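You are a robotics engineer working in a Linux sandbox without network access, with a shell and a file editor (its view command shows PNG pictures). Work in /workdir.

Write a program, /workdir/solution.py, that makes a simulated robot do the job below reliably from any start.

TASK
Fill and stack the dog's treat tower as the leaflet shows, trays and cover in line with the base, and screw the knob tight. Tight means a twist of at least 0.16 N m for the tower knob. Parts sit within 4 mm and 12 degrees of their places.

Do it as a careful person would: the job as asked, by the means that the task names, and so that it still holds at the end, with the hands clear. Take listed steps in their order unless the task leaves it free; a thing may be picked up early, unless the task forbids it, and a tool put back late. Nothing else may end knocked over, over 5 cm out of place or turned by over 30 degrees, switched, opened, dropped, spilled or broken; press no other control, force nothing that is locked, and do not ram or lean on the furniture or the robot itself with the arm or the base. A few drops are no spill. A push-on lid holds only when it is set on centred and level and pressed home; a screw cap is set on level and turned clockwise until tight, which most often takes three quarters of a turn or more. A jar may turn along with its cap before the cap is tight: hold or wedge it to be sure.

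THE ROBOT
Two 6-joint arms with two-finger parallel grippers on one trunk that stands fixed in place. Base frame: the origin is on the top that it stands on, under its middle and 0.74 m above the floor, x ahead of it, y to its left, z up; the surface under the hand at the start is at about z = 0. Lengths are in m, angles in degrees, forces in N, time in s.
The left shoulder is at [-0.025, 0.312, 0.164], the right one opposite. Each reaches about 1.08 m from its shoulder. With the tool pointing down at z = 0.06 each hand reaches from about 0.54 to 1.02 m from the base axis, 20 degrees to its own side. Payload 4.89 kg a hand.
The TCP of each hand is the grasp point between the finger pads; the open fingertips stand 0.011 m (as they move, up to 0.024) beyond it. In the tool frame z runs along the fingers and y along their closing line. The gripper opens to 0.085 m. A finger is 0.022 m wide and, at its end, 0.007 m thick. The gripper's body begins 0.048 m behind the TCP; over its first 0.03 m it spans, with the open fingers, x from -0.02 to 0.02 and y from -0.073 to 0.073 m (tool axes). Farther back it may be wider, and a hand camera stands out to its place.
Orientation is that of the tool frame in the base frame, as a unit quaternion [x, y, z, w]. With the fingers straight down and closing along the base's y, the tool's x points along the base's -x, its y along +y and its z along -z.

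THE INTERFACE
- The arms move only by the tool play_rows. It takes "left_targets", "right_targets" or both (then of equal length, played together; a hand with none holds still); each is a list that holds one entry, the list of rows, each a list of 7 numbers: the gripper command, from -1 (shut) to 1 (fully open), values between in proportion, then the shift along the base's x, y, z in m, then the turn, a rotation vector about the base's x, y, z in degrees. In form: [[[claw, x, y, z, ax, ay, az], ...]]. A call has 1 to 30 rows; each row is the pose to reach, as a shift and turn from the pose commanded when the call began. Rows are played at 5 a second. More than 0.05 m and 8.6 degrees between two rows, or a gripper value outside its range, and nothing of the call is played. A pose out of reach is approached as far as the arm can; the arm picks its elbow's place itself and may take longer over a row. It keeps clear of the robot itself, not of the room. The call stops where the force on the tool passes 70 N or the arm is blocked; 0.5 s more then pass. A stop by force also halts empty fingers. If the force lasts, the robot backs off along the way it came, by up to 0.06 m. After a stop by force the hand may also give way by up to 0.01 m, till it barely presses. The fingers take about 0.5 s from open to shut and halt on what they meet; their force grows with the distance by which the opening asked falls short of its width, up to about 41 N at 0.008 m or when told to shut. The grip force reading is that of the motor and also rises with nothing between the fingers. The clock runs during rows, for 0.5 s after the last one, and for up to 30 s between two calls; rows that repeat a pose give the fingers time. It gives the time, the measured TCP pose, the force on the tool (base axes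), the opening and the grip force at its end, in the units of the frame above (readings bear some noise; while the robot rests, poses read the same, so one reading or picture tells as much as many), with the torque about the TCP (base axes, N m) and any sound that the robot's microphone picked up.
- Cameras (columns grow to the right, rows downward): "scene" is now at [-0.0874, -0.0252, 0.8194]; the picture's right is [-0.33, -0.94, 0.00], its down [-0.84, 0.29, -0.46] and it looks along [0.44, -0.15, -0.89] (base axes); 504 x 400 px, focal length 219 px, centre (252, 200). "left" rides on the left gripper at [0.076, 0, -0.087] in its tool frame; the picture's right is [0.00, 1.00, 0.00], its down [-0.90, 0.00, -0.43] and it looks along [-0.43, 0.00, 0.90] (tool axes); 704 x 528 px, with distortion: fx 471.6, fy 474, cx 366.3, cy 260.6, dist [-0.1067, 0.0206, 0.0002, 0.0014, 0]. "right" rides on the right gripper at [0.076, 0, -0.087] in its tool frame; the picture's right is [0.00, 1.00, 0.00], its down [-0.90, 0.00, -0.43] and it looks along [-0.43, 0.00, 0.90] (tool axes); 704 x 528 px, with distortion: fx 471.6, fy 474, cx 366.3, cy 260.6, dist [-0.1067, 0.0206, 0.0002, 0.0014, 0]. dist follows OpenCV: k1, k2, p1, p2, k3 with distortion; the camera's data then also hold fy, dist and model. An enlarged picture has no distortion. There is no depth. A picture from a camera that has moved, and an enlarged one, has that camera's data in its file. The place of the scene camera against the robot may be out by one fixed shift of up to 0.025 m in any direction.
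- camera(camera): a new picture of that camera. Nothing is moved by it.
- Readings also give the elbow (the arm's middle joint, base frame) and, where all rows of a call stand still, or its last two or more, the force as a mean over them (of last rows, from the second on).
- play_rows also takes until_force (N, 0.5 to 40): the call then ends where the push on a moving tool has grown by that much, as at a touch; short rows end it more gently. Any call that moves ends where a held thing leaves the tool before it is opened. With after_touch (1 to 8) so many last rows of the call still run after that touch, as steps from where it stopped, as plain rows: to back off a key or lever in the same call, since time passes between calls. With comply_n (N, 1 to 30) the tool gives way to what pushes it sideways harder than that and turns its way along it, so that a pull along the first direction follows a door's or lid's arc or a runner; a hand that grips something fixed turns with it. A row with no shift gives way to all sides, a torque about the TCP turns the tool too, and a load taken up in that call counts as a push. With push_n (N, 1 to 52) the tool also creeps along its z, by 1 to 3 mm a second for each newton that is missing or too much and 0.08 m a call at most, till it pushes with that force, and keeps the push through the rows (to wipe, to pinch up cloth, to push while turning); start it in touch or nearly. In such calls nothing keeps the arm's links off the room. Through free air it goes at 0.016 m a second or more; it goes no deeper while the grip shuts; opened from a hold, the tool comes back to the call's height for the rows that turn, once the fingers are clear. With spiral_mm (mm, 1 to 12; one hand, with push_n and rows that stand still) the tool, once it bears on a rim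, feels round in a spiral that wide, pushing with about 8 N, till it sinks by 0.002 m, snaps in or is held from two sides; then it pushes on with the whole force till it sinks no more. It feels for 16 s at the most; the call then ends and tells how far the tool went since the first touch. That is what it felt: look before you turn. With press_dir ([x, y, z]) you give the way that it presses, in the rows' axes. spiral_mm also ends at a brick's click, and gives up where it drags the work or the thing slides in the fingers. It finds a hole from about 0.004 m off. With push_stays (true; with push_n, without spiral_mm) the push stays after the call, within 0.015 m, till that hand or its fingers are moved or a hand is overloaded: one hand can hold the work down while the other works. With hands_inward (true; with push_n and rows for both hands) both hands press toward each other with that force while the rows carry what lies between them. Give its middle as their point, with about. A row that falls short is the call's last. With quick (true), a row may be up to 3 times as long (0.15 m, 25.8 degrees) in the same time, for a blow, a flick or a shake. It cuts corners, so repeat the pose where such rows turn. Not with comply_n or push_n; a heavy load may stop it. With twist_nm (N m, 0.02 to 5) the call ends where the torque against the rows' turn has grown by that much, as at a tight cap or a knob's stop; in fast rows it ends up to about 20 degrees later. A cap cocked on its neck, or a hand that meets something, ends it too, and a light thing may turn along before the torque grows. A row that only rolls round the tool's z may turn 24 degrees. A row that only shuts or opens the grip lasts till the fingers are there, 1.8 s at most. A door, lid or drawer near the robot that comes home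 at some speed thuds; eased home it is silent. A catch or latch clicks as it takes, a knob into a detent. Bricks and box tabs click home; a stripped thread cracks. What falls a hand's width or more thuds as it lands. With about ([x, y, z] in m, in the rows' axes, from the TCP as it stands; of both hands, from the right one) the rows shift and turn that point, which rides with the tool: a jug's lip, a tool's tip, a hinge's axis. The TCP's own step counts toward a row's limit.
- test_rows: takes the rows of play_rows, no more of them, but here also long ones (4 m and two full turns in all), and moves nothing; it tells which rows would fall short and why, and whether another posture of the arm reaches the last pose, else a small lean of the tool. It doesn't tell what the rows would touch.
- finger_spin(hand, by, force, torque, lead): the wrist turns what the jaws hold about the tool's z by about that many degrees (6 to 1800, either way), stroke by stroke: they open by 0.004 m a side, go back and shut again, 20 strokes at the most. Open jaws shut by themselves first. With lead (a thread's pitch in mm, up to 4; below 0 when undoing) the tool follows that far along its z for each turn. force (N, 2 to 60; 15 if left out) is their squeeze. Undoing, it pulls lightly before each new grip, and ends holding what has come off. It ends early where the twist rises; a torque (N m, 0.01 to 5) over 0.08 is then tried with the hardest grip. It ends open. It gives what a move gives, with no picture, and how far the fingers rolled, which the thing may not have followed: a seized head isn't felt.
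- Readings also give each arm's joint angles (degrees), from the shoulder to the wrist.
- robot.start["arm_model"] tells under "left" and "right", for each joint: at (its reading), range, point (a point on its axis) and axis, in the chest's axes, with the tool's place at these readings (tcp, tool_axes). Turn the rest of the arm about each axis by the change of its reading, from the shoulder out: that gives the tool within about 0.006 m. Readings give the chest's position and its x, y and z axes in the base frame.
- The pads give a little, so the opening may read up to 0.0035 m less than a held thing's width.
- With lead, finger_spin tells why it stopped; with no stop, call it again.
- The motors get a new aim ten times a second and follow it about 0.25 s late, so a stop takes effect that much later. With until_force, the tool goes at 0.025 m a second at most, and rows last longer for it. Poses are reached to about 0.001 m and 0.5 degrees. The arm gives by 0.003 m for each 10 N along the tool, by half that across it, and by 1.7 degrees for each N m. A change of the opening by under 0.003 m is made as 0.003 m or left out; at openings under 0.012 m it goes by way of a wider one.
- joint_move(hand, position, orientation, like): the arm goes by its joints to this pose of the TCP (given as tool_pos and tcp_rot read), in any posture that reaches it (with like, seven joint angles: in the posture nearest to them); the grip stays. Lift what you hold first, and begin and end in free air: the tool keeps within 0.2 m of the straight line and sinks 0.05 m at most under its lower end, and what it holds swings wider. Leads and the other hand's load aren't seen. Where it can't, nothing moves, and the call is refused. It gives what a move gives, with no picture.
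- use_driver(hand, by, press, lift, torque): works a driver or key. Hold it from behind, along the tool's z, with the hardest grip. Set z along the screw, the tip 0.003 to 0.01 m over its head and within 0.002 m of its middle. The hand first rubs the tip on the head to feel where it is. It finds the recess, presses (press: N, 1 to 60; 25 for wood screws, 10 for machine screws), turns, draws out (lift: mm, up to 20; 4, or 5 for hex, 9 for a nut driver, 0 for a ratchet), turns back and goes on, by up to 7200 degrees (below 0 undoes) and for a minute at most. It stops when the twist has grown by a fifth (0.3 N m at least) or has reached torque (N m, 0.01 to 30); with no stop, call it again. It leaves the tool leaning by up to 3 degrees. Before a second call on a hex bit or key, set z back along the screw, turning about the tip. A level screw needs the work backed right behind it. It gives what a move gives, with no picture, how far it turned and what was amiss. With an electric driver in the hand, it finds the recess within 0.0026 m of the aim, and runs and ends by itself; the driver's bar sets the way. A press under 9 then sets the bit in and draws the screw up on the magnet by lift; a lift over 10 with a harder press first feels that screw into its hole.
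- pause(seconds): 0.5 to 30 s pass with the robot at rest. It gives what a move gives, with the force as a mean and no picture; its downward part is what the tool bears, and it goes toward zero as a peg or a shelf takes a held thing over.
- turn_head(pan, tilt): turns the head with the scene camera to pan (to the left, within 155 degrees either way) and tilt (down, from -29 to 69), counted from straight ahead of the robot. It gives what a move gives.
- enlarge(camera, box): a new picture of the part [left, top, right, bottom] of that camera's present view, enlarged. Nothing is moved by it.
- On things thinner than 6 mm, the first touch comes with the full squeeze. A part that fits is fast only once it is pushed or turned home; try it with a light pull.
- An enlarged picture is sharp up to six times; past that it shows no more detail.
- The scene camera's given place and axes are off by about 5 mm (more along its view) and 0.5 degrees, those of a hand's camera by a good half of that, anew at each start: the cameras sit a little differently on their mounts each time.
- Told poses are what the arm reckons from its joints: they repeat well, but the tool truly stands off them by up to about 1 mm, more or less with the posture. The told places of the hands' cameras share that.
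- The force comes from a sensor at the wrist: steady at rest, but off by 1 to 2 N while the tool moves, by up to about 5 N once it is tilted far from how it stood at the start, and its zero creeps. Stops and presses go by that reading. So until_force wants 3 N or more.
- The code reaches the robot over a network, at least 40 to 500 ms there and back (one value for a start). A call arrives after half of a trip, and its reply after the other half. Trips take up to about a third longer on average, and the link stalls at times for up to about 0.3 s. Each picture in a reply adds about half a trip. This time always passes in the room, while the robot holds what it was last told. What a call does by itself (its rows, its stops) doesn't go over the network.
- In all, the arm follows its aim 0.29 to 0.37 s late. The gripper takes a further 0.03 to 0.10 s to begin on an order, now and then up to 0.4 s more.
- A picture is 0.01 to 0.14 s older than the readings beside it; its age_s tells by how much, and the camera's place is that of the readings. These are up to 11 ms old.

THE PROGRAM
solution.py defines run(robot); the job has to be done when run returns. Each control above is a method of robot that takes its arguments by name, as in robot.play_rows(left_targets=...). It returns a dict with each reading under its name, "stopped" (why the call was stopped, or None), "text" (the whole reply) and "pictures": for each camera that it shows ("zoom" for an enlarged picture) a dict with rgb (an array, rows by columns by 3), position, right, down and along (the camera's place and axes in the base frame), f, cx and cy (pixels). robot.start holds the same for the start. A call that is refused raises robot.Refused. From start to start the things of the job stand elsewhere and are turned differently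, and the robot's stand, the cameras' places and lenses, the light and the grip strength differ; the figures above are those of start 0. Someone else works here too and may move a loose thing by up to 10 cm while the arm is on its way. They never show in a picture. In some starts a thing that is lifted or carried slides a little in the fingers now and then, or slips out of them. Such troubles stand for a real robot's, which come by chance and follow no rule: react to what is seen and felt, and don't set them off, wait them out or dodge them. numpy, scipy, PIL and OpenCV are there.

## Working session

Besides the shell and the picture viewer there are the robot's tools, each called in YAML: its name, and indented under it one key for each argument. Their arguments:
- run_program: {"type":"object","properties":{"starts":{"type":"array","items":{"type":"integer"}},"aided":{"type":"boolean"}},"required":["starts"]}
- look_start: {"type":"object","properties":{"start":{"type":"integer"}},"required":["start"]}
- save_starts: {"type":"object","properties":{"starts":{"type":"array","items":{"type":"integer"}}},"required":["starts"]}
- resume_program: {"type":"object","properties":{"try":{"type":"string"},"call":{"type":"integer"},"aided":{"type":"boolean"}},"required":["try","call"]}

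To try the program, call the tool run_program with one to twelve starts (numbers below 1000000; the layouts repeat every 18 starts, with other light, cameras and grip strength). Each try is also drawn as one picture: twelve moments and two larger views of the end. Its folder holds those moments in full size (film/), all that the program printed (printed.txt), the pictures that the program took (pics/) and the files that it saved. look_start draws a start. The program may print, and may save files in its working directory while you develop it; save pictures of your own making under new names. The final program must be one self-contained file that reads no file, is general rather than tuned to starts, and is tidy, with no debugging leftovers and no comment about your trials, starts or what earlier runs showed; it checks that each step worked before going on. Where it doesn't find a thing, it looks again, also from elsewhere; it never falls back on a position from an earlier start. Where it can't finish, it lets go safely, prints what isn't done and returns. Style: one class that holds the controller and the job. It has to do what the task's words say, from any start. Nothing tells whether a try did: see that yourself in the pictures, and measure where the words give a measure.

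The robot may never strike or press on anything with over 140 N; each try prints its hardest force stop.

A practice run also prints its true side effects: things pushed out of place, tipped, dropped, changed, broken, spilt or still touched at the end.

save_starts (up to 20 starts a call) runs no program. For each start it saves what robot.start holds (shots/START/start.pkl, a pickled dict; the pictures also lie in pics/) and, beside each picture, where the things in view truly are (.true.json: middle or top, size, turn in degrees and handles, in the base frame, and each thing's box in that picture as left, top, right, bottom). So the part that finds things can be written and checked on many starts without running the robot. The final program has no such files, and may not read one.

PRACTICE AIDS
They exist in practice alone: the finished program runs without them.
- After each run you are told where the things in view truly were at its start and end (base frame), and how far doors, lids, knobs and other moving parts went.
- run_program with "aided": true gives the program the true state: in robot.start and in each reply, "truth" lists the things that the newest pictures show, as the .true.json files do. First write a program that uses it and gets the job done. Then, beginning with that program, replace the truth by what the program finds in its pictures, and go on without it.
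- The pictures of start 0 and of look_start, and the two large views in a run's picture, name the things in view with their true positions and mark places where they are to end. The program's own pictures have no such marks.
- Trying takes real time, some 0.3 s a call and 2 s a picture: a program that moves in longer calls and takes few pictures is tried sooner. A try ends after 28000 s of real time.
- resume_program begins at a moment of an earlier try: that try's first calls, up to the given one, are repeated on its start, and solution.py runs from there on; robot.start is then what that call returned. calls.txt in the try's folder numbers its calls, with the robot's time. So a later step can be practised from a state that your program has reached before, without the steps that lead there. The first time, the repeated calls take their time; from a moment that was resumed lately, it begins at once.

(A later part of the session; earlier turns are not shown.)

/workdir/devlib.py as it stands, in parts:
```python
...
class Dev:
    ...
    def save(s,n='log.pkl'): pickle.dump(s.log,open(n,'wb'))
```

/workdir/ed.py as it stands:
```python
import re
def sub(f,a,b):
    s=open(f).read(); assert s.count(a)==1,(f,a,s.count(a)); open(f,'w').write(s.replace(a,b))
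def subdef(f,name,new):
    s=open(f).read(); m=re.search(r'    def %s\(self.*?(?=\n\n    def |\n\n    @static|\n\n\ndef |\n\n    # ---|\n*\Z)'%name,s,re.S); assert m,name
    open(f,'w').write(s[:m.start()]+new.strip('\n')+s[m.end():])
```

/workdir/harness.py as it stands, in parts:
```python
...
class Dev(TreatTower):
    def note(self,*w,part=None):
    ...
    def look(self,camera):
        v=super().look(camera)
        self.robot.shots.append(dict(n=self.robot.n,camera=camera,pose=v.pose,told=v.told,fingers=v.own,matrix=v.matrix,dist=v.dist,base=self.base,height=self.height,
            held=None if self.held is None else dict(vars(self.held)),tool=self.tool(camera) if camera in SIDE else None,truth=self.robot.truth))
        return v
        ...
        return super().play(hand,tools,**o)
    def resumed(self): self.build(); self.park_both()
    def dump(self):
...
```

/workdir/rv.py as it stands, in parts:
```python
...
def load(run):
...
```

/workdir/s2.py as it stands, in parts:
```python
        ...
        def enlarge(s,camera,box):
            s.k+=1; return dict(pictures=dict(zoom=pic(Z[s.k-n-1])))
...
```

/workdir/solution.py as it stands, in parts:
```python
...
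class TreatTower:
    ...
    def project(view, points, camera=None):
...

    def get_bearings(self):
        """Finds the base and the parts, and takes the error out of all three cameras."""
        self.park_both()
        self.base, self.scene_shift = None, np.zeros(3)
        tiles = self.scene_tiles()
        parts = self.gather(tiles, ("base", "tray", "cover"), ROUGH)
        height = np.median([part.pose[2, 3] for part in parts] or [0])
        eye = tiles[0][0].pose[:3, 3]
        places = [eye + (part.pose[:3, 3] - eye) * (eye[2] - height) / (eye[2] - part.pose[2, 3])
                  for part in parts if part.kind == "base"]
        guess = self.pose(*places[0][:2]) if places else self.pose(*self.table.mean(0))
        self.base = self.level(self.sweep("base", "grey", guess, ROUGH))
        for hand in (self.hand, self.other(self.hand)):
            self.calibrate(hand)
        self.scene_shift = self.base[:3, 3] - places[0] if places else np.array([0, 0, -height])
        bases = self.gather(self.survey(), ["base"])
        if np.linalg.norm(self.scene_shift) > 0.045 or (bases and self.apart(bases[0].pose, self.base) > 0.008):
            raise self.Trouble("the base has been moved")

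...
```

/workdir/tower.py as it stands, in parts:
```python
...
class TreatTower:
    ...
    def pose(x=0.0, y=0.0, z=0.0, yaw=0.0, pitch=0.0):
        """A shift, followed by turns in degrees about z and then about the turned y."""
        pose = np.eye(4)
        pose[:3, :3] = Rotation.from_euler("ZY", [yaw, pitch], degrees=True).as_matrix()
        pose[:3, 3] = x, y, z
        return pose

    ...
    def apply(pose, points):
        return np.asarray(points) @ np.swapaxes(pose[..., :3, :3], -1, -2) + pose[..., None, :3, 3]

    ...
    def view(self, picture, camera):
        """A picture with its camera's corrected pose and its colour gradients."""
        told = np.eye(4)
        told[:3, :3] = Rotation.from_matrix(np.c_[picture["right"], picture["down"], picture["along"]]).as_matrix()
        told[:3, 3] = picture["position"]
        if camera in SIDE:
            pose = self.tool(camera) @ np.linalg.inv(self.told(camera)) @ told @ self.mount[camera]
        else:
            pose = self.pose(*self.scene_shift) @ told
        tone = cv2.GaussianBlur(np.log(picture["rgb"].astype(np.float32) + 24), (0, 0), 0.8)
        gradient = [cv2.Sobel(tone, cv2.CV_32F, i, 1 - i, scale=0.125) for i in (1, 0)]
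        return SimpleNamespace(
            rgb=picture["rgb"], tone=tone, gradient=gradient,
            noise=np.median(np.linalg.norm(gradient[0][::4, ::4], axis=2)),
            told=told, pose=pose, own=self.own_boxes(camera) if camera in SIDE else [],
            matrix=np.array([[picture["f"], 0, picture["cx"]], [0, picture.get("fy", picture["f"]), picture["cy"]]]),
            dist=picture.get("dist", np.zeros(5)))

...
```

run_program:
  starts: [90,91,92,93,94,95,96,97,98,99,100,101]
  aided: false

```text
start 90: the program ran to its end; ended at 1002 s after 414 calls; force stops 0; side effects: none; picture: runs/034_start90/film.png
truly, at the start (base frame, m): tower base middle [0.237, -0.122, 0.077], turned 38.0 degrees; blue swing tray middle [0.336, -0.509, 0.012], turned -95.0 degrees; beige bone treat middle [0.495, -0.429, 0.008], turned 167.0 degrees; beige bone treat middle [0.438, -0.026, 0.008], turned -168.0 degrees; yellow swing tray middle [0.195, 0.089, 0.012], turned 164.0 degrees; red bone treat middle [0.279, -0.29, 0.008], turned -108.0 degrees; red bone treat middle [0.599, -0.484, 0.008], turned -99.0 degrees; green bone treat middle [0.503, -0.504, 0.008], turned -29.0 degrees; green bone treat middle [0.428, -0.662, 0.008], turned 93.0 degrees; teal swing tray middle [0.355, 0.148, 0.012], turned -93.0 degrees; brown bone treat middle [0.491, -0.122, 0.008], turned -142.0 degrees; brown bone treat middle [0.503, -0.288, 0.008], turned 66.0 degrees; orange tower cover middle [0.451, 0.17, 0.006], turned -96.0 degrees; thick washer middle [0.521, -0.053, 0.005], turned -7.0 degrees; tower knob middle [0.417, -0.196, 0.014], turned -111.0 degrees; leaflet middle [0.683, -0.11, 0.133], turned -91.0 degrees
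truly, at the end (base frame, m): tower base middle [0.236, -0.121, 0.077], turned 38.0 degrees; blue swing tray middle [0.236, -0.122, 0.036], turned -142.0 degrees; yellow swing tray middle [0.236, -0.121, 0.059], turned -142.0 degrees; purple swing tray middle [0.236, -0.121, 0.082], turned 38.0 degrees; teal swing tray middle [0.236, -0.121, 0.105], turned -143.0 degrees; orange tower cover middle [0.236, -0.121, 0.122], turned -141.0 degrees; thick washer middle [0.236, -0.121, 0.133], turned -1.0 degrees; tower knob middle [0.236, -0.121, 0.153], turned 174.0 degrees
The tower is filled and stacked, and its knob is tight.

start 91: the program ran to its end; ended at 1187 s after 435 calls; force stops 0; side effects: none; picture: runs/034_start91/film.png
truly, at the start (base frame, m): tower base middle [0.261, -0.03, 0.077], turned -85.0 degrees; blue swing tray middle [0.305, -0.275, 0.012], turned -88.0 degrees; beige bone treat middle [0.112, -0.07, 0.008], turned -165.0 degrees; beige bone treat middle [0.134, 0.011, 0.008], turned -51.0 degrees; yellow swing tray middle [0.073, 0.228, 0.012], turned -141.0 degrees; red bone treat middle [0.398, -0.304, 0.008], turned -138.0 degrees; red bone treat middle [0.381, -0.389, 0.008], turned 35.0 degrees; purple swing tray middle [0.213, -0.304, 0.012], turned -86.0 degrees; green bone treat middle [0.512, -0.371, 0.008], turned 139.0 degrees; teal swing tray middle [0.267, 0.276, 0.012], turned -86.0 degrees; brown bone treat middle [0.471, -0.166, 0.008], turned 141.0 degrees; brown bone treat middle [0.388, -0.076, 0.008], turned 114.0 degrees; orange tower cover middle [0.519, 0.313, 0.006], turned -16.0 degrees; thick washer middle [0.401, -0.228, 0.005], turned -162.0 degrees; tower knob middle [0.396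, 0.054, 0.014], turned -170.0 degrees; leaflet middle [0.609, 0.0, 0.133], turned -90.0 degrees
truly, at the end (base frame, m): tower base middle [0.264, 0.029, 0.077], turned -84.0 degrees; blue swing tray middle [0.263, 0.029, 0.036], turned -84.0 degrees; yellow swing tray middle [0.264, 0.029, 0.059], turned -84.0 degrees; purple swing tray middle [0.264, 0.029, 0.082], turned -84.0 degrees; teal swing tray middle [0.264, 0.028, 0.105], turned -84.0 degrees; orange tower cover middle [0.263, 0.029, 0.122], turned -84.0 degrees; thick washer middle [0.264, 0.029, 0.133], turned -157.0 degrees; tower knob middle [0.264, 0.029, 0.153], turned -174.0 degrees
The tower is filled and stacked, and its knob is tight.

start 92: the program ran to its end; ended at 1082 s after 432 calls; force stops 0; side effects: none; picture: runs/034_start92/film.png
truly, at the start (base frame, m): tower base middle [0.322, -0.061, 0.077], turned -92.0 degrees; blue swing tray middle [0.349, -0.324, 0.012], turned -84.0 degrees; beige bone treat middle [0.667, -0.289, 0.008], turned 164.0 degrees; beige bone treat middle [0.48, -0.081, 0.008], turned 25.0 degrees; yellow swing tray middle [0.102, 0.201, 0.012], turned -107.0 degrees; red bone treat middle [0.082, -0.184, 0.008], turned 104.0 degrees; red bone treat middle [0.536, -0.239, 0.008], turned 10.0 degrees; purple swing tray middle [0.261, -0.344, 0.012], turned -92.0 degrees; green bone treat middle [0.155, -0.188, 0.008], turned 141.0 degrees; green bone treat middle [0.442, -0.235, 0.008], turned -115.0 degrees; teal swing tray middle [0.317, 0.233, 0.012], turned -107.0 degrees; brown bone treat middle [0.473, -0.168, 0.008], turned -109.0 degrees; brown bone treat middle [0.396, -0.534, 0.008], turned 62.0 degrees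; orange tower cover middle [0.436, 0.222, 0.006], turned -97.0 degrees; thick washer middle [0.18, 0.014, 0.005], turned 122.0 degrees; tower knob middle [0.488, 0.022, 0.014], turned -149.0 degrees
truly, at the end (base frame, m): tower base middle [0.321, -0.061, 0.077], turned -92.0 degrees; blue swing tray middle [0.32, -0.061, 0.036], turned -92.0 degrees; yellow swing tray middle [0.321, -0.061, 0.059], turned -91.0 degrees; purple swing tray middle [0.321, -0.062, 0.082], turned -92.0 degrees; teal swing tray middle [0.321, -0.062, 0.105], turned -92.0 degrees; brown bone treat middle [0.32, -0.12, 0.105], turned -92.0 degrees; orange tower cover middle [0.321, -0.062, 0.122], turned -92.0 degrees; thick washer middle [0.322, -0.061, 0.133], turned 118.0 degrees; tower knob middle [0.321, -0.061, 0.153], turned 24.0 degrees
The tower is filled and stacked, and its knob is tight.

start 93: the program ran to its end; ended at 1002 s after 396 calls; force stops 0; side effects: none; picture: runs/034_start93/film.png
truly, at the start (base frame, m): tower base middle [0.184, -0.122, 0.077], turned 171.0 degrees; blue swing tray middle [0.342, -0.469, 0.012], turned -94.0 degrees; beige bone treat middle [0.364, -0.301, 0.008], turned -14.0 degrees; yellow swing tray middle [0.143, 0.091, 0.012], turned -87.0 degrees; red bone treat middle [0.462, -0.13, 0.008], turned -5.0 degrees; red bone treat middle [0.508, -0.455, 0.008], turned 87.0 degrees; green bone treat middle [0.448, -0.325, 0.008], turned -179.0 degrees; green bone treat middle [0.365, -0.18, 0.008], turned 89.0 degrees; teal swing tray middle [0.331, 0.117, 0.012], turned -96.0 degrees; brown bone treat middle [0.415, -0.475, 0.008], turned -116.0 degrees; brown bone treat middle [0.509, -0.571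, 0.008], turned 86.0 degrees; orange tower cover middle [0.471, 0.144, 0.006], turned -97.0 degrees; thick washer middle [0.425, -0.018, 0.005], turned 43.0 degrees; tower knob middle [0.388, -0.097, 0.014], turned 116.0 degrees; leaflet middle [0.646, -0.027, 0.133], turned -88.0 degrees
truly, at the end (base frame, m): tower base middle [0.183, -0.123, 0.077], turned 171.0 degrees; blue swing tray middle [0.183, -0.122, 0.036], turned -9.0 degrees; yellow swing tray middle [0.183, -0.122, 0.059], turned -9.0 degrees; purple swing tray middle [0.184, -0.122, 0.082], turned -9.0 degrees; green bone treat middle [0.127, -0.113, 0.082], turned -9.0 degrees; teal swing tray middle [0.183, -0.122, 0.105], turned -10.0 degrees; orange tower cover middle [0.183, -0.122, 0.122], turned -10.0 degrees; thick washer middle [0.184, -0.123, 0.133], turned 47.0 degrees; tower knob middle [0.183, -0.123, 0.153], turned 126.0 degrees
The tower is filled and stacked, and its knob is tight.

start 94: the program ran to its end; ended at 992 s after 399 calls; force stops 0; side effects: none; picture: runs/034_start94/film.png
truly, at the start (base frame, m): tower base middle [0.34, 0.05, 0.077], turned -98.0 degrees; blue swing tray middle [0.396, -0.229, 0.012], turned -69.0 degrees; beige bone treat middle [0.517, 0.014, 0.008], turned -61.0 degrees; beige bone treat middle [0.275, 0.231, 0.008], turned 179.0 degrees; yellow swing tray middle [0.098, 0.174, 0.012], turned 78.0 degrees; red bone treat middle [0.507, -0.069, 0.008], turned -38.0 degrees; red bone treat middle [0.59, -0.244, 0.008], turned 21.0 degrees; purple swing tray middle [0.229, -0.229, 0.012], turned -116.0 degrees; green bone treat middle [0.579, -0.124, 0.008], turned 175.0 degrees; green bone treat middle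 [0.483, -0.387, 0.008], turned 136.0 degrees; teal swing tray middle [0.252, 0.368, 0.012], turned -89.0 degrees; brown bone treat middle [0.624, -0.183, 0.008], turned 16.0 degrees; brown bone treat middle [0.409, -0.401, 0.008], turned 27.0 degrees; orange tower cover middle [0.473, 0.295, 0.006], turned -128.0 degrees; thick washer middle [0.223, 0.143, 0.005], turned -75.0 degrees; tower knob middle [0.188, -0.03, 0.014], turned 44.0 degrees
truly, at the end (base frame, m): tower base middle [0.34, 0.05, 0.077], turned -98.0 degrees; blue swing tray middle [0.339, 0.049, 0.036], turned -97.0 degrees; beige bone treat middle [0.332, -0.011, 0.036], turned 84.0 degrees; beige bone treat middle [0.346, 0.106, 0.036], turned -97.0 degrees; yellow swing tray middle [0.34, 0.049, 0.059], turned 82.0 degrees; purple swing tray middle [0.34, 0.049, 0.082], turned -97.0 degrees; teal swing tray middle [0.34, 0.049, 0.105], turned -98.0 degrees; orange tower cover middle [0.34, 0.05, 0.122], turned -96.0 degrees; thick washer middle [0.34, 0.049, 0.133], turned -82.0 degrees; tower knob middle [0.34, 0.05, 0.153], turned 37.0 degrees
The tower is filled and stacked, and its knob is tight.

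start 95: the program ran to its end; ended at 1114 s after 455 calls; force stops 0; side effects: none; picture: runs/034_start95/film.png
truly, at the start (base frame, m): tower base middle [0.258, 0.083, 0.077], turned -91.0 degrees; blue swing tray middle [0.309, -0.239, 0.012], turned -95.0 degrees; beige bone treat middle [0.577, -0.191, 0.008], turned 97.0 degrees; beige bone treat middle [0.456, -0.2, 0.008], turned 44.0 degrees; yellow swing tray middle [0.029, 0.23, 0.012], turned -22.0 degrees; red bone treat middle [0.529, -0.298, 0.008], turned -84.0 degrees; red bone treat middle [0.435, -0.273, 0.008], turned 4.0 degrees; purple swing tray middle [0.216, -0.164, 0.012], turned -90.0 degrees; green bone treat middle [0.049, -0.103, 0.008], turned -164.0 degrees; green bone treat middle [0.144, -0.049, 0.008], turned 99.0 degrees; teal swing tray middle [0.3, 0.424, 0.012], turned -99.0 degrees; brown bone treat middle [0.425, -0.338, 0.008], turned 51.0 degrees; brown bone treat middle [0.418, 0.127, 0.008], turned -58.0 degrees; orange tower cover middle [0.507, 0.437, 0.006], turned 148.0 degrees; thick washer middle [0.327, 0.267, 0.005], turned 69.0 degrees; tower knob middle [0.139, 0.085, 0.014], turned -101.0 degrees
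truly, at the end (base frame, m): tower base middle [0.257, 0.084, 0.077], turned -91.0 degrees; blue swing tray middle [0.257, 0.084, 0.036], turned -91.0 degrees; yellow swing tray middle [0.257, 0.084, 0.059], turned -91.0 degrees; purple swing tray middle [0.257, 0.084, 0.082], turned -91.0 degrees; teal swing tray middle [0.257, 0.083, 0.105], turned -92.0 degrees; orange tower cover middle [0.258, 0.084, 0.122], turned 88.0 degrees; thick washer middle [0.258, 0.084, 0.133], turned 70.0 degrees; tower knob middle [0.257, 0.084, 0.153], turned -91.0 degrees
The tower is filled and stacked, and its knob is tight.

start 96: the program ran to its end; ended at 1393 s after 503 calls; force stops 0; side effects: none; picture: runs/034_start96/film.png
truly, at the start (base frame, m): tower base middle [0.209, 0.004, 0.077], turned 11.0 degrees; blue swing tray middle [0.434, -0.263, 0.012], turned -69.0 degrees; beige bone treat middle [0.454, -0.466, 0.008], turned 163.0 degrees; beige bone treat middle [0.12, -0.249, 0.008], turned 96.0 degrees; yellow swing tray middle [0.18, 0.265, 0.012], turned -92.0 degrees; red bone treat middle [0.171, -0.134, 0.008], turned 141.0 degrees; purple swing tray middle [0.294, -0.289, 0.012], turned -99.0 degrees; green bone treat middle [0.644, -0.369, 0.008], turned -3.0 degrees; green bone treat middle [0.175, -0.231, 0.008], turned -85.0 degrees; teal swing tray middle [0.358, 0.22, 0.012], turned -73.0 degrees; brown bone treat middle [0.465, -0.08, 0.008], turned -35.0 degrees; brown bone treat middle [0.271, -0.135, 0.008], turned -89.0 degrees; orange tower cover middle [0.568, 0.198, 0.006], turned 17.0 degrees; thick washer middle [0.387, 0.027, 0.005], turned 103.0 degrees; tower knob middle [0.451, 0.023, 0.014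], turned -76.0 degrees; leaflet middle [0.679, -0.092, 0.133], turned -91.0 degrees
truly, at the end (base frame, m): tower base middle [0.208, 0.003, 0.077], turned 11.0 degrees; blue swing tray middle [0.208, 0.003, 0.036], turned -170.0 degrees; yellow swing tray middle [0.208, 0.003, 0.059], turned 11.0 degrees; purple swing tray middle [0.207, 0.003, 0.082], turned -169.0 degrees; green bone treat middle [0.15, -0.007, 0.082], turned -169.0 degrees; teal swing tray middle [0.208, 0.003, 0.105], turned 10.0 degrees; brown bone treat middle [0.15, -0.006, 0.105], turned -170.0 degrees; orange tower cover middle [0.207, 0.004, 0.122], turned 11.0 degrees; thick washer middle [0.208, 0.004, 0.133], turned 130.0 degrees; tower knob middle [0.208, 0.003, 0.153], turned -80.0 degrees
The tower is filled and stacked, and its knob is tight.

start 97: the program ran to its end; ended at 1208 s after 494 calls; force stops 0; side effects: none; picture: runs/034_start97/film.png
truly, at the start (base frame, m): tower base middle [0.333, 0.122, 0.077], turned -92.0 degrees; blue swing tray middle [0.371, -0.152, 0.012], turned -82.0 degrees; beige bone treat middle [0.222, 0.065, 0.008], turned -90.0 degrees; beige bone treat middle [0.161, -0.039, 0.008], turned -121.0 degrees; yellow swing tray middle [0.183, 0.301, 0.012], turned 68.0 degrees; red bone treat middle [0.286, -0.222, 0.008], turned -121.0 degrees; red bone treat middle [0.572, -0.09, 0.008], turned 85.0 degrees; purple swing tray middle [0.486, -0.308, 0.012], turned -3.0 degrees; green bone treat middle [0.459, -0.166, 0.008], turned 21.0 degrees; green bone treat middle [0.468, -0.225, 0.008], turned -140.0 degrees; teal swing tray middle [0.339, 0.38, 0.012], turned -85.0 degrees; brown bone treat middle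 [0.266, -0.108, 0.008], turned 24.0 degrees; brown bone treat middle [0.492, 0.056, 0.008], turned -36.0 degrees; orange tower cover middle [0.566, 0.47, 0.006], turned -172.0 degrees; thick washer middle [0.465, 0.242, 0.005], turned -180.0 degrees; tower knob middle [0.522, 0.135, 0.014], turned -68.0 degrees
truly, at the end (base frame, m): tower base middle [0.333, 0.122, 0.077], turned -91.0 degrees; blue swing tray middle [0.333, 0.121, 0.036], turned -92.0 degrees; yellow swing tray middle [0.333, 0.122, 0.059], turned 88.0 degrees; purple swing tray middle [0.333, 0.122, 0.082], turned 88.0 degrees; teal swing tray middle [0.333, 0.122, 0.105], turned -91.0 degrees; orange tower cover middle [0.333, 0.122, 0.122], turned -92.0 degrees; thick washer middle [0.333, 0.122, 0.133], turned 178.0 degrees; tower knob middle [0.333, 0.122, 0.153], turned -54.0 degrees
The tower is filled and stacked, and its knob is tight.

start 98: the program ran to its end; ended at 1089 s after 451 calls; force stops 0; side effects: none; picture: runs/034_start98/film.png
truly, at the start (base frame, m): tower base middle [0.312, -0.121, 0.077], turned -85.0 degrees; blue swing tray middle [0.341, -0.432, 0.012], turned -77.0 degrees; beige bone treat middle [0.456, -0.489, 0.008], turned -178.0 degrees; beige bone treat middle [0.49, -0.07, 0.008], turned 94.0 degrees; yellow swing tray middle [0.104, 0.164, 0.012], turned -72.0 degrees; red bone treat middle [0.559, -0.634, 0.008], turned 45.0 degrees; red bone treat middle [0.347, -0.287, 0.008], turned -168.0 degrees; purple swing tray middle [0.184, -0.533, 0.012], turned 74.0 degrees; green bone treat middle [0.606, -0.507, 0.008], turned -180.0 degrees; green bone treat middle [0.464, -0.427, 0.008], turned -175.0 degrees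; teal swing tray middle [0.279, 0.13, 0.012], turned -79.0 degrees; brown bone treat middle [0.455, -0.546, 0.008], turned -41.0 degrees; brown bone treat middle [0.208, -0.321, 0.008], turned 109.0 degrees; orange tower cover middle [0.453, 0.253, 0.006], turned -145.0 degrees; thick washer middle [0.431, -0.076, 0.005], turned 173.0 degrees; tower knob middle [0.453, -0.142, 0.014], turned -69.0 degrees
truly, at the end (base frame, m): tower base middle [0.312, -0.12, 0.077], turned -85.0 degrees; blue swing tray middle [0.312, -0.12, 0.036], turned -85.0 degrees; yellow swing tray middle [0.312, -0.121, 0.059], turned -85.0 degrees; purple swing tray middle [0.312, -0.12, 0.082], turned 95.0 degrees; teal swing tray middle [0.312, -0.119, 0.105], turned -86.0 degrees; orange tower cover middle [0.312, -0.12, 0.122], turned -86.0 degrees; thick washer middle [0.312, -0.12, 0.133], turned 140.0 degrees; tower knob middle [0.312, -0.12, 0.153], turned -85.0 degrees
The tower is filled and stacked, and its knob is tight.

start 99: the program ran to its end; ended at 1020 s after 414 calls; force stops 0; side effects: none; picture: runs/034_start99/film.png
truly, at the start (base frame, m): tower base middle [0.296, 0.036, 0.077], turned -82.0 degrees; blue swing tray middle [0.353, -0.215, 0.012], turned 98.0 degrees; beige bone treat middle [0.447, -0.407, 0.008], turned -153.0 degrees; beige bone treat middle [0.135, -0.123, 0.008], turned 91.0 degrees; yellow swing tray middle [0.12, 0.021, 0.012], turned 88.0 degrees; red bone treat middle [0.256, -0.42, 0.008], turned -102.0 degrees; purple swing tray middle [0.262, -0.239, 0.012], turned -90.0 degrees; green bone treat middle [0.44, -0.342, 0.008], turned 131.0 degrees; green bone treat middle [0.445, 0.182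, 0.008], turned 1.0 degrees; teal swing tray middle [0.283, 0.26, 0.012], turned 4.0 degrees; brown bone treat middle [0.605, -0.17, 0.008], turned -11.0 degrees; brown bone treat middle [0.515, -0.181, 0.008], turned 150.0 degrees; orange tower cover middle [0.439, 0.334, 0.006], turned -87.0 degrees; thick washer middle [0.14, 0.332, 0.005], turned -2.0 degrees; tower knob middle [0.429, -0.029, 0.014], turned -107.0 degrees; leaflet middle [0.637, 0.138, 0.133], turned -100.0 degrees
truly, at the end (base frame, m): tower base middle [0.296, 0.037, 0.077], turned -82.0 degrees; blue swing tray middle [0.295, 0.037, 0.036], turned 98.0 degrees; yellow swing tray middle [0.296, 0.037, 0.059], turned 98.0 degrees; purple swing tray middle [0.296, 0.037, 0.082], turned -81.0 degrees; teal swing tray middle [0.296, 0.037, 0.105], turned -82.0 degrees; orange tower cover middle [0.296, 0.037, 0.122], turned -82.0 degrees; thick washer middle [0.296, 0.037, 0.133], turned -38.0 degrees; tower knob middle [0.296, 0.037, 0.153], turned -126.0 degrees
The tower is filled and stacked, and its knob is tight.

start 100: the program ran to its end; ended at 982 s after 403 calls; force stops 0; side effects: none; picture: runs/034_start100/film.png
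truly, at the start (base frame, m): tower base middle [0.219, -0.095, 0.077], turned -166.0 degrees; blue swing tray middle [0.438, -0.332, 0.012], turned -98.0 degrees; beige bone treat middle [0.344, -0.593, 0.008], turned 49.0 degrees; beige bone treat middle [0.522, -0.078, 0.008], turned 178.0 degrees; yellow swing tray middle [0.124, 0.171, 0.012], turned -90.0 degrees; red bone treat middle [0.453, -0.154, 0.008], turned -66.0 degrees; red bone treat middle [0.467, -0.538, 0.008], turned -65.0 degrees; purple swing tray middle [0.218, -0.448, 0.012], turned -108.0 degrees; green bone treat middle [0.585, -0.566, 0.008], turned 32.0 degrees; green bone treat middle [0.525, -0.206, 0.008], turned -66.0 degrees; teal swing tray middle [0.292, 0.119, 0.012], turned -83.0 degrees; brown bone treat middle [0.309, -0.253, 0.008], turned 37.0 degrees; brown bone treat middle [0.525, -0.433, 0.008], turned 178.0 degrees; orange tower cover middle [0.484, 0.216, 0.006], turned -40.0 degrees; thick washer middle [0.438, -0.07, 0.005], turned -179.0 degrees; tower knob middle [0.237, -0.257, 0.014], turned -52.0 degrees
truly, at the end (base frame, m): tower base middle [0.219, -0.095, 0.077], turned -166.0 degrees; blue swing tray middle [0.218, -0.095, 0.036], turned -166.0 degrees; yellow swing tray middle [0.218, -0.094, 0.059], turned -166.0 degrees; purple swing tray middle [0.218, -0.095, 0.082], turned -165.0 degrees; teal swing tray middle [0.218, -0.095, 0.105], turned 14.0 degrees; orange tower cover middle [0.218, -0.094, 0.122], turned 14.0 degrees; thick washer middle [0.218, -0.095, 0.133], turned 179.0 degrees; tower knob middle [0.219, -0.095, 0.153], turned -31.0 degrees
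The tower is filled and stacked, and its knob is tight.

start 101: the program ran to its end; ended at 1284 s after 527 calls; force stops 0; side effects: none; picture: runs/034_start101/film.png
truly, at the start (base frame, m): tower base middle [0.185, 0.103, 0.077], turned -180.0 degrees; blue swing tray middle [0.382, -0.204, 0.012], turned -85.0 degrees; beige bone treat middle [0.65, -0.225, 0.008], turned -117.0 degrees; beige bone treat middle [0.441, 0.249, 0.008], turned 70.0 degrees; yellow swing tray middle [0.19, 0.298, 0.012], turned -166.0 degrees; red bone treat middle [0.472, -0.198, 0.008], turned -166.0 degrees; red bone treat middle [0.411, -0.383, 0.008], turned 19.0 degrees; purple swing tray middle [0.268, -0.254, 0.012], turned -89.0 degrees; green bone treat middle [0.115, -0.26, 0.008], turned 159.0 degrees; green bone treat middle [0.491, -0.063, 0.008], turned 83.0 degrees; teal swing tray middle [0.356, 0.333, 0.012], turned -87.0 degrees; brown bone treat middle [0.663, -0.311, 0.008], turned 120.0 degrees; brown bone treat middle [0.236, -0.051, 0.008], turned -131.0 degrees; orange tower cover middle [0.511, 0.42, 0.006], turned -155.0 degrees; thick washer middle [0.3, -0.007, 0.005], turned 168.0 degrees; tower knob middle [0.419, -0.049, 0.014], turned -139.0 degrees
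truly, at the end (base frame, m): tower base middle [0.184, 0.104, 0.077], turned -180.0 degrees; blue swing tray middle [0.184, 0.104, 0.036], turned -180.0 degrees; yellow swing tray middle [0.184, 0.103, 0.059], turned -180.0 degrees; purple swing tray middle [0.184, 0.104, 0.082], turned 0.0 degrees; teal swing tray middle [0.184, 0.104, 0.105], turned -180.0 degrees; orange tower cover middle [0.184, 0.104, 0.122], turned 180.0 degrees; thick washer middle [0.184, 0.103, 0.133], turned 168.0 degrees; tower knob middle [0.184, 0.104, 0.153], turned -134.0 degrees
The tower is filled and stacked, and its knob is tight.
```

```bash
cd /workdir; cp final.py final_034.py; cat tl.py; python3 tl.py 028 | tail -30; ls runs/034_start94/pics | head -20; ls runs/034_start94/pics | wc -l; head -30 runs/034_start94/calls.txt | cut -c1-150
```

```text
import pickle,glob,sys,numpy as np
sys.path.insert(0,'/workdir')
from tower import *
np.set_printoptions(precision=1,suppress=True,linewidth=200)
T=TreatTower; rows=[]
for d in sum((glob.glob(f'/workdir/runs/{r}*/dev.pkl') for r in sys.argv[1:]),[]):
  S=pickle.load(open(d,'rb'))['shots']
  for i,s in enumerate(S[:-1]):
    if s['held'] and s['held']['kind']=='treat' and S[i+1]['held'] is None and S[i+1]['tool'] is not None and T.apart(S[i+1]['tool'],s['tool'])<0.02:
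        tool=s['tool']; h=s['held']; P=tool@h['pose']; c=T.apply(P,[(0,0,.008)])[0]
        try:
            t=min([t for t in s['truth'] if 'treat' in t['name']],key=lambda t:np.linalg.norm(c-t['centre']))
            u=min([t for t in S[i+1]['truth'] if 'treat' in t['name']],key=lambda t:np.linalg.norm(c-t['centre']))
            tr=max([t for t in S[i+1]['truth'] if 'tray' in t['name']],key=lambda t:t['centre'][2])
        except ValueError: continue
        pk=min([np.array(tr['centre'])+k*.058*np.array([np.cos(np.radians(tr['yaw'])),np.sin(np.radians(tr['yaw'])),0]) for k in(1,-1)],key=lambda p:np.linalg.norm(p-u['centre']))
        R=P[:3,:3]; G=np.linalg.inv(h['pose']); tip=T.apply(G,[(0,0,.024)])[0]; sg=np.sign(tip[0]); lean=np.degrees(np.arcsin(G[0,2]))
        mv=S[i+1]['tool'][:3,3]-tool[:3,3]
        rows.append([tip[0]*1e3,lean,sg*((t['centre']-c)@R)[0]*1e3,sg*((np.array(u['centre'])-t['centre']-mv)@R)[0]*1e3,sg*((u['centre']-pk)@R)[0]*1e3,((u['centre']-pk)@R)[1]*1e3,T.wrap(u['yaw']-tr['yaw'],180)])
rows=np.array(rows); print('grip lean | inhand err, drop shift, final x (toward grip end), final y, yaw'); 
if len(rows)<40: print(rows[np.lexsort((rows[:,1],rows[:,0]))])
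print(len(rows),rows.mean(0),rows.std(0),'dist pct',np.percentile(np.hypot(rows[:,4],rows[:,5]),[50,90,97,100]))
grip lean | inhand err, drop shift, final x (toward grip end), final y, yaw
92 [-10.9   0.    0.    1.8  -0.    0.1  -0.6] [8.2 8.4 1.  0.8 1.  0.7 1.8] dist pct [1.  1.8 2.4 3. ]
000_left.json
000_left.png
000_right.json
000_right.png
000_scene.json
000_scene.png
010_scene.json
010_scene.png
011_zoom.json
011_zoom.png
012_zoom.json
012_zoom.png
013_zoom.json
013_zoom.png
014_zoom.json
014_zoom.png
015_zoom.json
015_zoom.png
016_zoom.json
016_zoom.png
320
1 1.1 s turn_head
2 3.1 s play_rows
3 4.9 s play_rows
4 11.9 s play_rows
5 13.4 s play_rows
6 20.6 s play_rows
7 21.6 s play_rows
8 21.8 s camera
9 22.5 s enlarge
10 22.7 s enlarge
11 22.9 s enlarge
12 23.1 s enlarge
13 23.3 s enlarge
14 23.6 s enlarge
15 23.8 s enlarge
16 24.0 s enlarge
17 24.2 s enlarge
18 24.5 s enlarge
19 24.7 s enlarge
20 24.9 s enlarge
21 25.2 s enlarge
22 25.4 s enlarge
23 25.7 s enlarge
24 59.9 s play_rows
25 60.1 s camera
26 67.1 s play_rows
27 68.7 s play_rows
28 68.9 s camera
29 72.8 s play_rows
30 72.9 s camera
```

View /workdir/runs/034_start94/film.png

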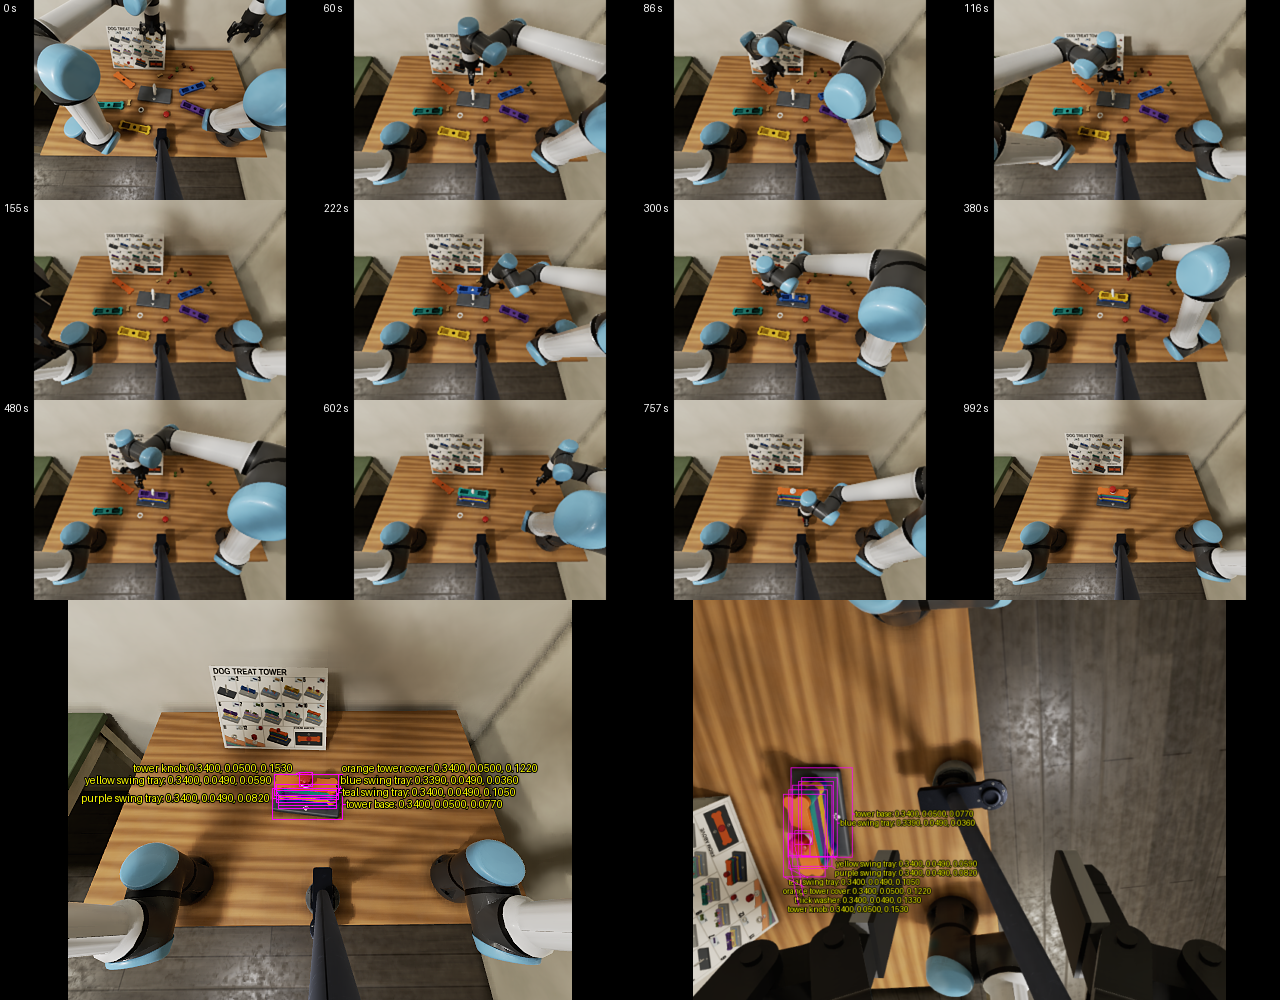

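```bash
cd /workdir && cat > lf.py <<'E'
import glob,json,pickle,numpy as np,cv2,sys,os
from PIL import Image
from tower import *
# best picture of the leaflet for each layout, rectified
T=TreatTower
outs=[]
for L in range(18):
    tr=[t for f in glob.glob(f'shots/{L}/**/*.true.json',recursive=True) for t in (lambda j:j if isinstance(j,list) else j.get('things',j))(json.load(open(f)))]
    names=[t['name'] for t in tr]
    lf=[t for t in tr if t['name']=='leaflet']
    ds=[d for d in sorted(glob.glob('runs/0[23]*_start*'))[::-1] if int(d.split('start')[-1])%18==L and os.path.exists(d+'/dev.pkl')]
    P=None
    for d in ds:
        P=pickle.load(open(d+'/dev.pkl','rb'))['me'].get('leaflet')
        if P is not None: break
    card=P@T.pose(yaw=90,pitch=np.degrees(np.arctan2(.185,.265)))
    u,v=np.meshgrid(np.linspace(.225,-.225,450),np.linspace(.34,-.01,350))
    pts=T.apply(card,np.stack([0*u,u,v],-1).reshape(-1,3))
    cands=[]
    for d in [d for d in sorted(glob.glob('runs/0[23]*_start*'))[::-1] if int(d.split('start')[-1])%18==L][:2]:
      for f in glob.glob(d+'/pics/*.json'):
        if 'true' in f: continue
        j=json.load(open(f)); 
        if 'position' not in j: continue
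        R=np.c_[j['right'],j['down'],j['along']]; q=(pts[::997]-j['position'])@R
        if (q[:,2]<.05).any(): continue
        W,H=j.get('width',704),j.get('height',528)
        px=q[:,:2]/q[:,2:]*j['f']+[j['cx'],j['cy']]
        im=Image.open(f[:-5]+'.png'); W,H=im.size
        ins=((px>0)&(px<[W,H])).all(1).mean()
        area=cv2.contourArea(cv2.convexHull(px.astype(np.float32)))
        cands.append((ins**6*min(area,60000)**.5,f))
    s,f=max(cands); j=json.load(open(f)); R=np.c_[j['right'],j['down'],j['along']]; q=(pts-j['position'])@R
    px=(q[:,:2]/q[:,2:]*j['f']+[j['cx'],j['cy']]).reshape(350,450,2).astype(np.float32)
    im=cv2.remap(np.array(Image.open(f[:-5]+'.png').convert('RGB')),px,None,cv2.INTER_CUBIC)
    cv2.putText(im,str(L),(5,25),0,1,(255,0,0),2); outs.append(im); print(L,f,round(s))
for k in range(2):
    Image.fromarray(np.vstack([np.hstack(outs[9*k+3*i:9*k+3*i+3]) for i in range(3)])).save(f'pics/lf{k}.png')
E
python3 lf.py
```

```text
0 runs/030_start36/pics/000_scene.json 107
1 runs/031_start73/pics/180_left.json 245
2 runs/034_start92/pics/000_scene.json 101
3 runs/034_start93/pics/000_scene.json 89
4 runs/034_start94/pics/000_scene.json 104
5 runs/034_start95/pics/000_scene.json 110
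6 runs/030_start1014/pics/000_scene.json 107
7 runs/034_start97/pics/079_scene.json 99
8 runs/031_start80/pics/000_scene.json 110
9 runs/034_start99/pics/000_scene.json 106
10 runs/034_start100/pics/000_scene.json 106
11 runs/034_start101/pics/000_scene.json 107
12 runs/029_start66/pics/000_scene.json 88Traceback (most recent call last):
  File "/workdir/lf.py", line 33, in <module>
    s,f=max(cands); j=json.load(open(f)); R=np.c_[j['right'],j['down'],j['along']]; q=(pts-j['position'])@R
        ~~~^^^^^^^
ValueError: max() iterable argument is empty
```

```bash
cd /workdir && python3 - <<'E'
from ed import *
sub('harness.py',"    def resumed(self)","""    def get_bearings(self):
        super().get_bearings()
        if self.leaflet is None: self.note('NO LEAFLET'); return
        v=self.look('scene'); card=self.leaflet@self.pose(yaw=90,pitch=np.degrees(np.arctan2(.185,.265)))
        c=self.project(v,self.apply(card,[(0,u,w) for u in(-.22,.22) for w in(0,.33)]))
        box=np.clip([c.min(0),c.max(0)],0,v.rgb.shape[1::-1]).astype(int)
        cv2.imwrite('leaflet.png',self.robot.enlarge(camera='scene',box=box.ravel().tolist())['pictures']['zoom']['rgb'][...,::-1])
    def resumed(self)""")
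E
cp harness.py solution.py
```

```text
(no output)
```

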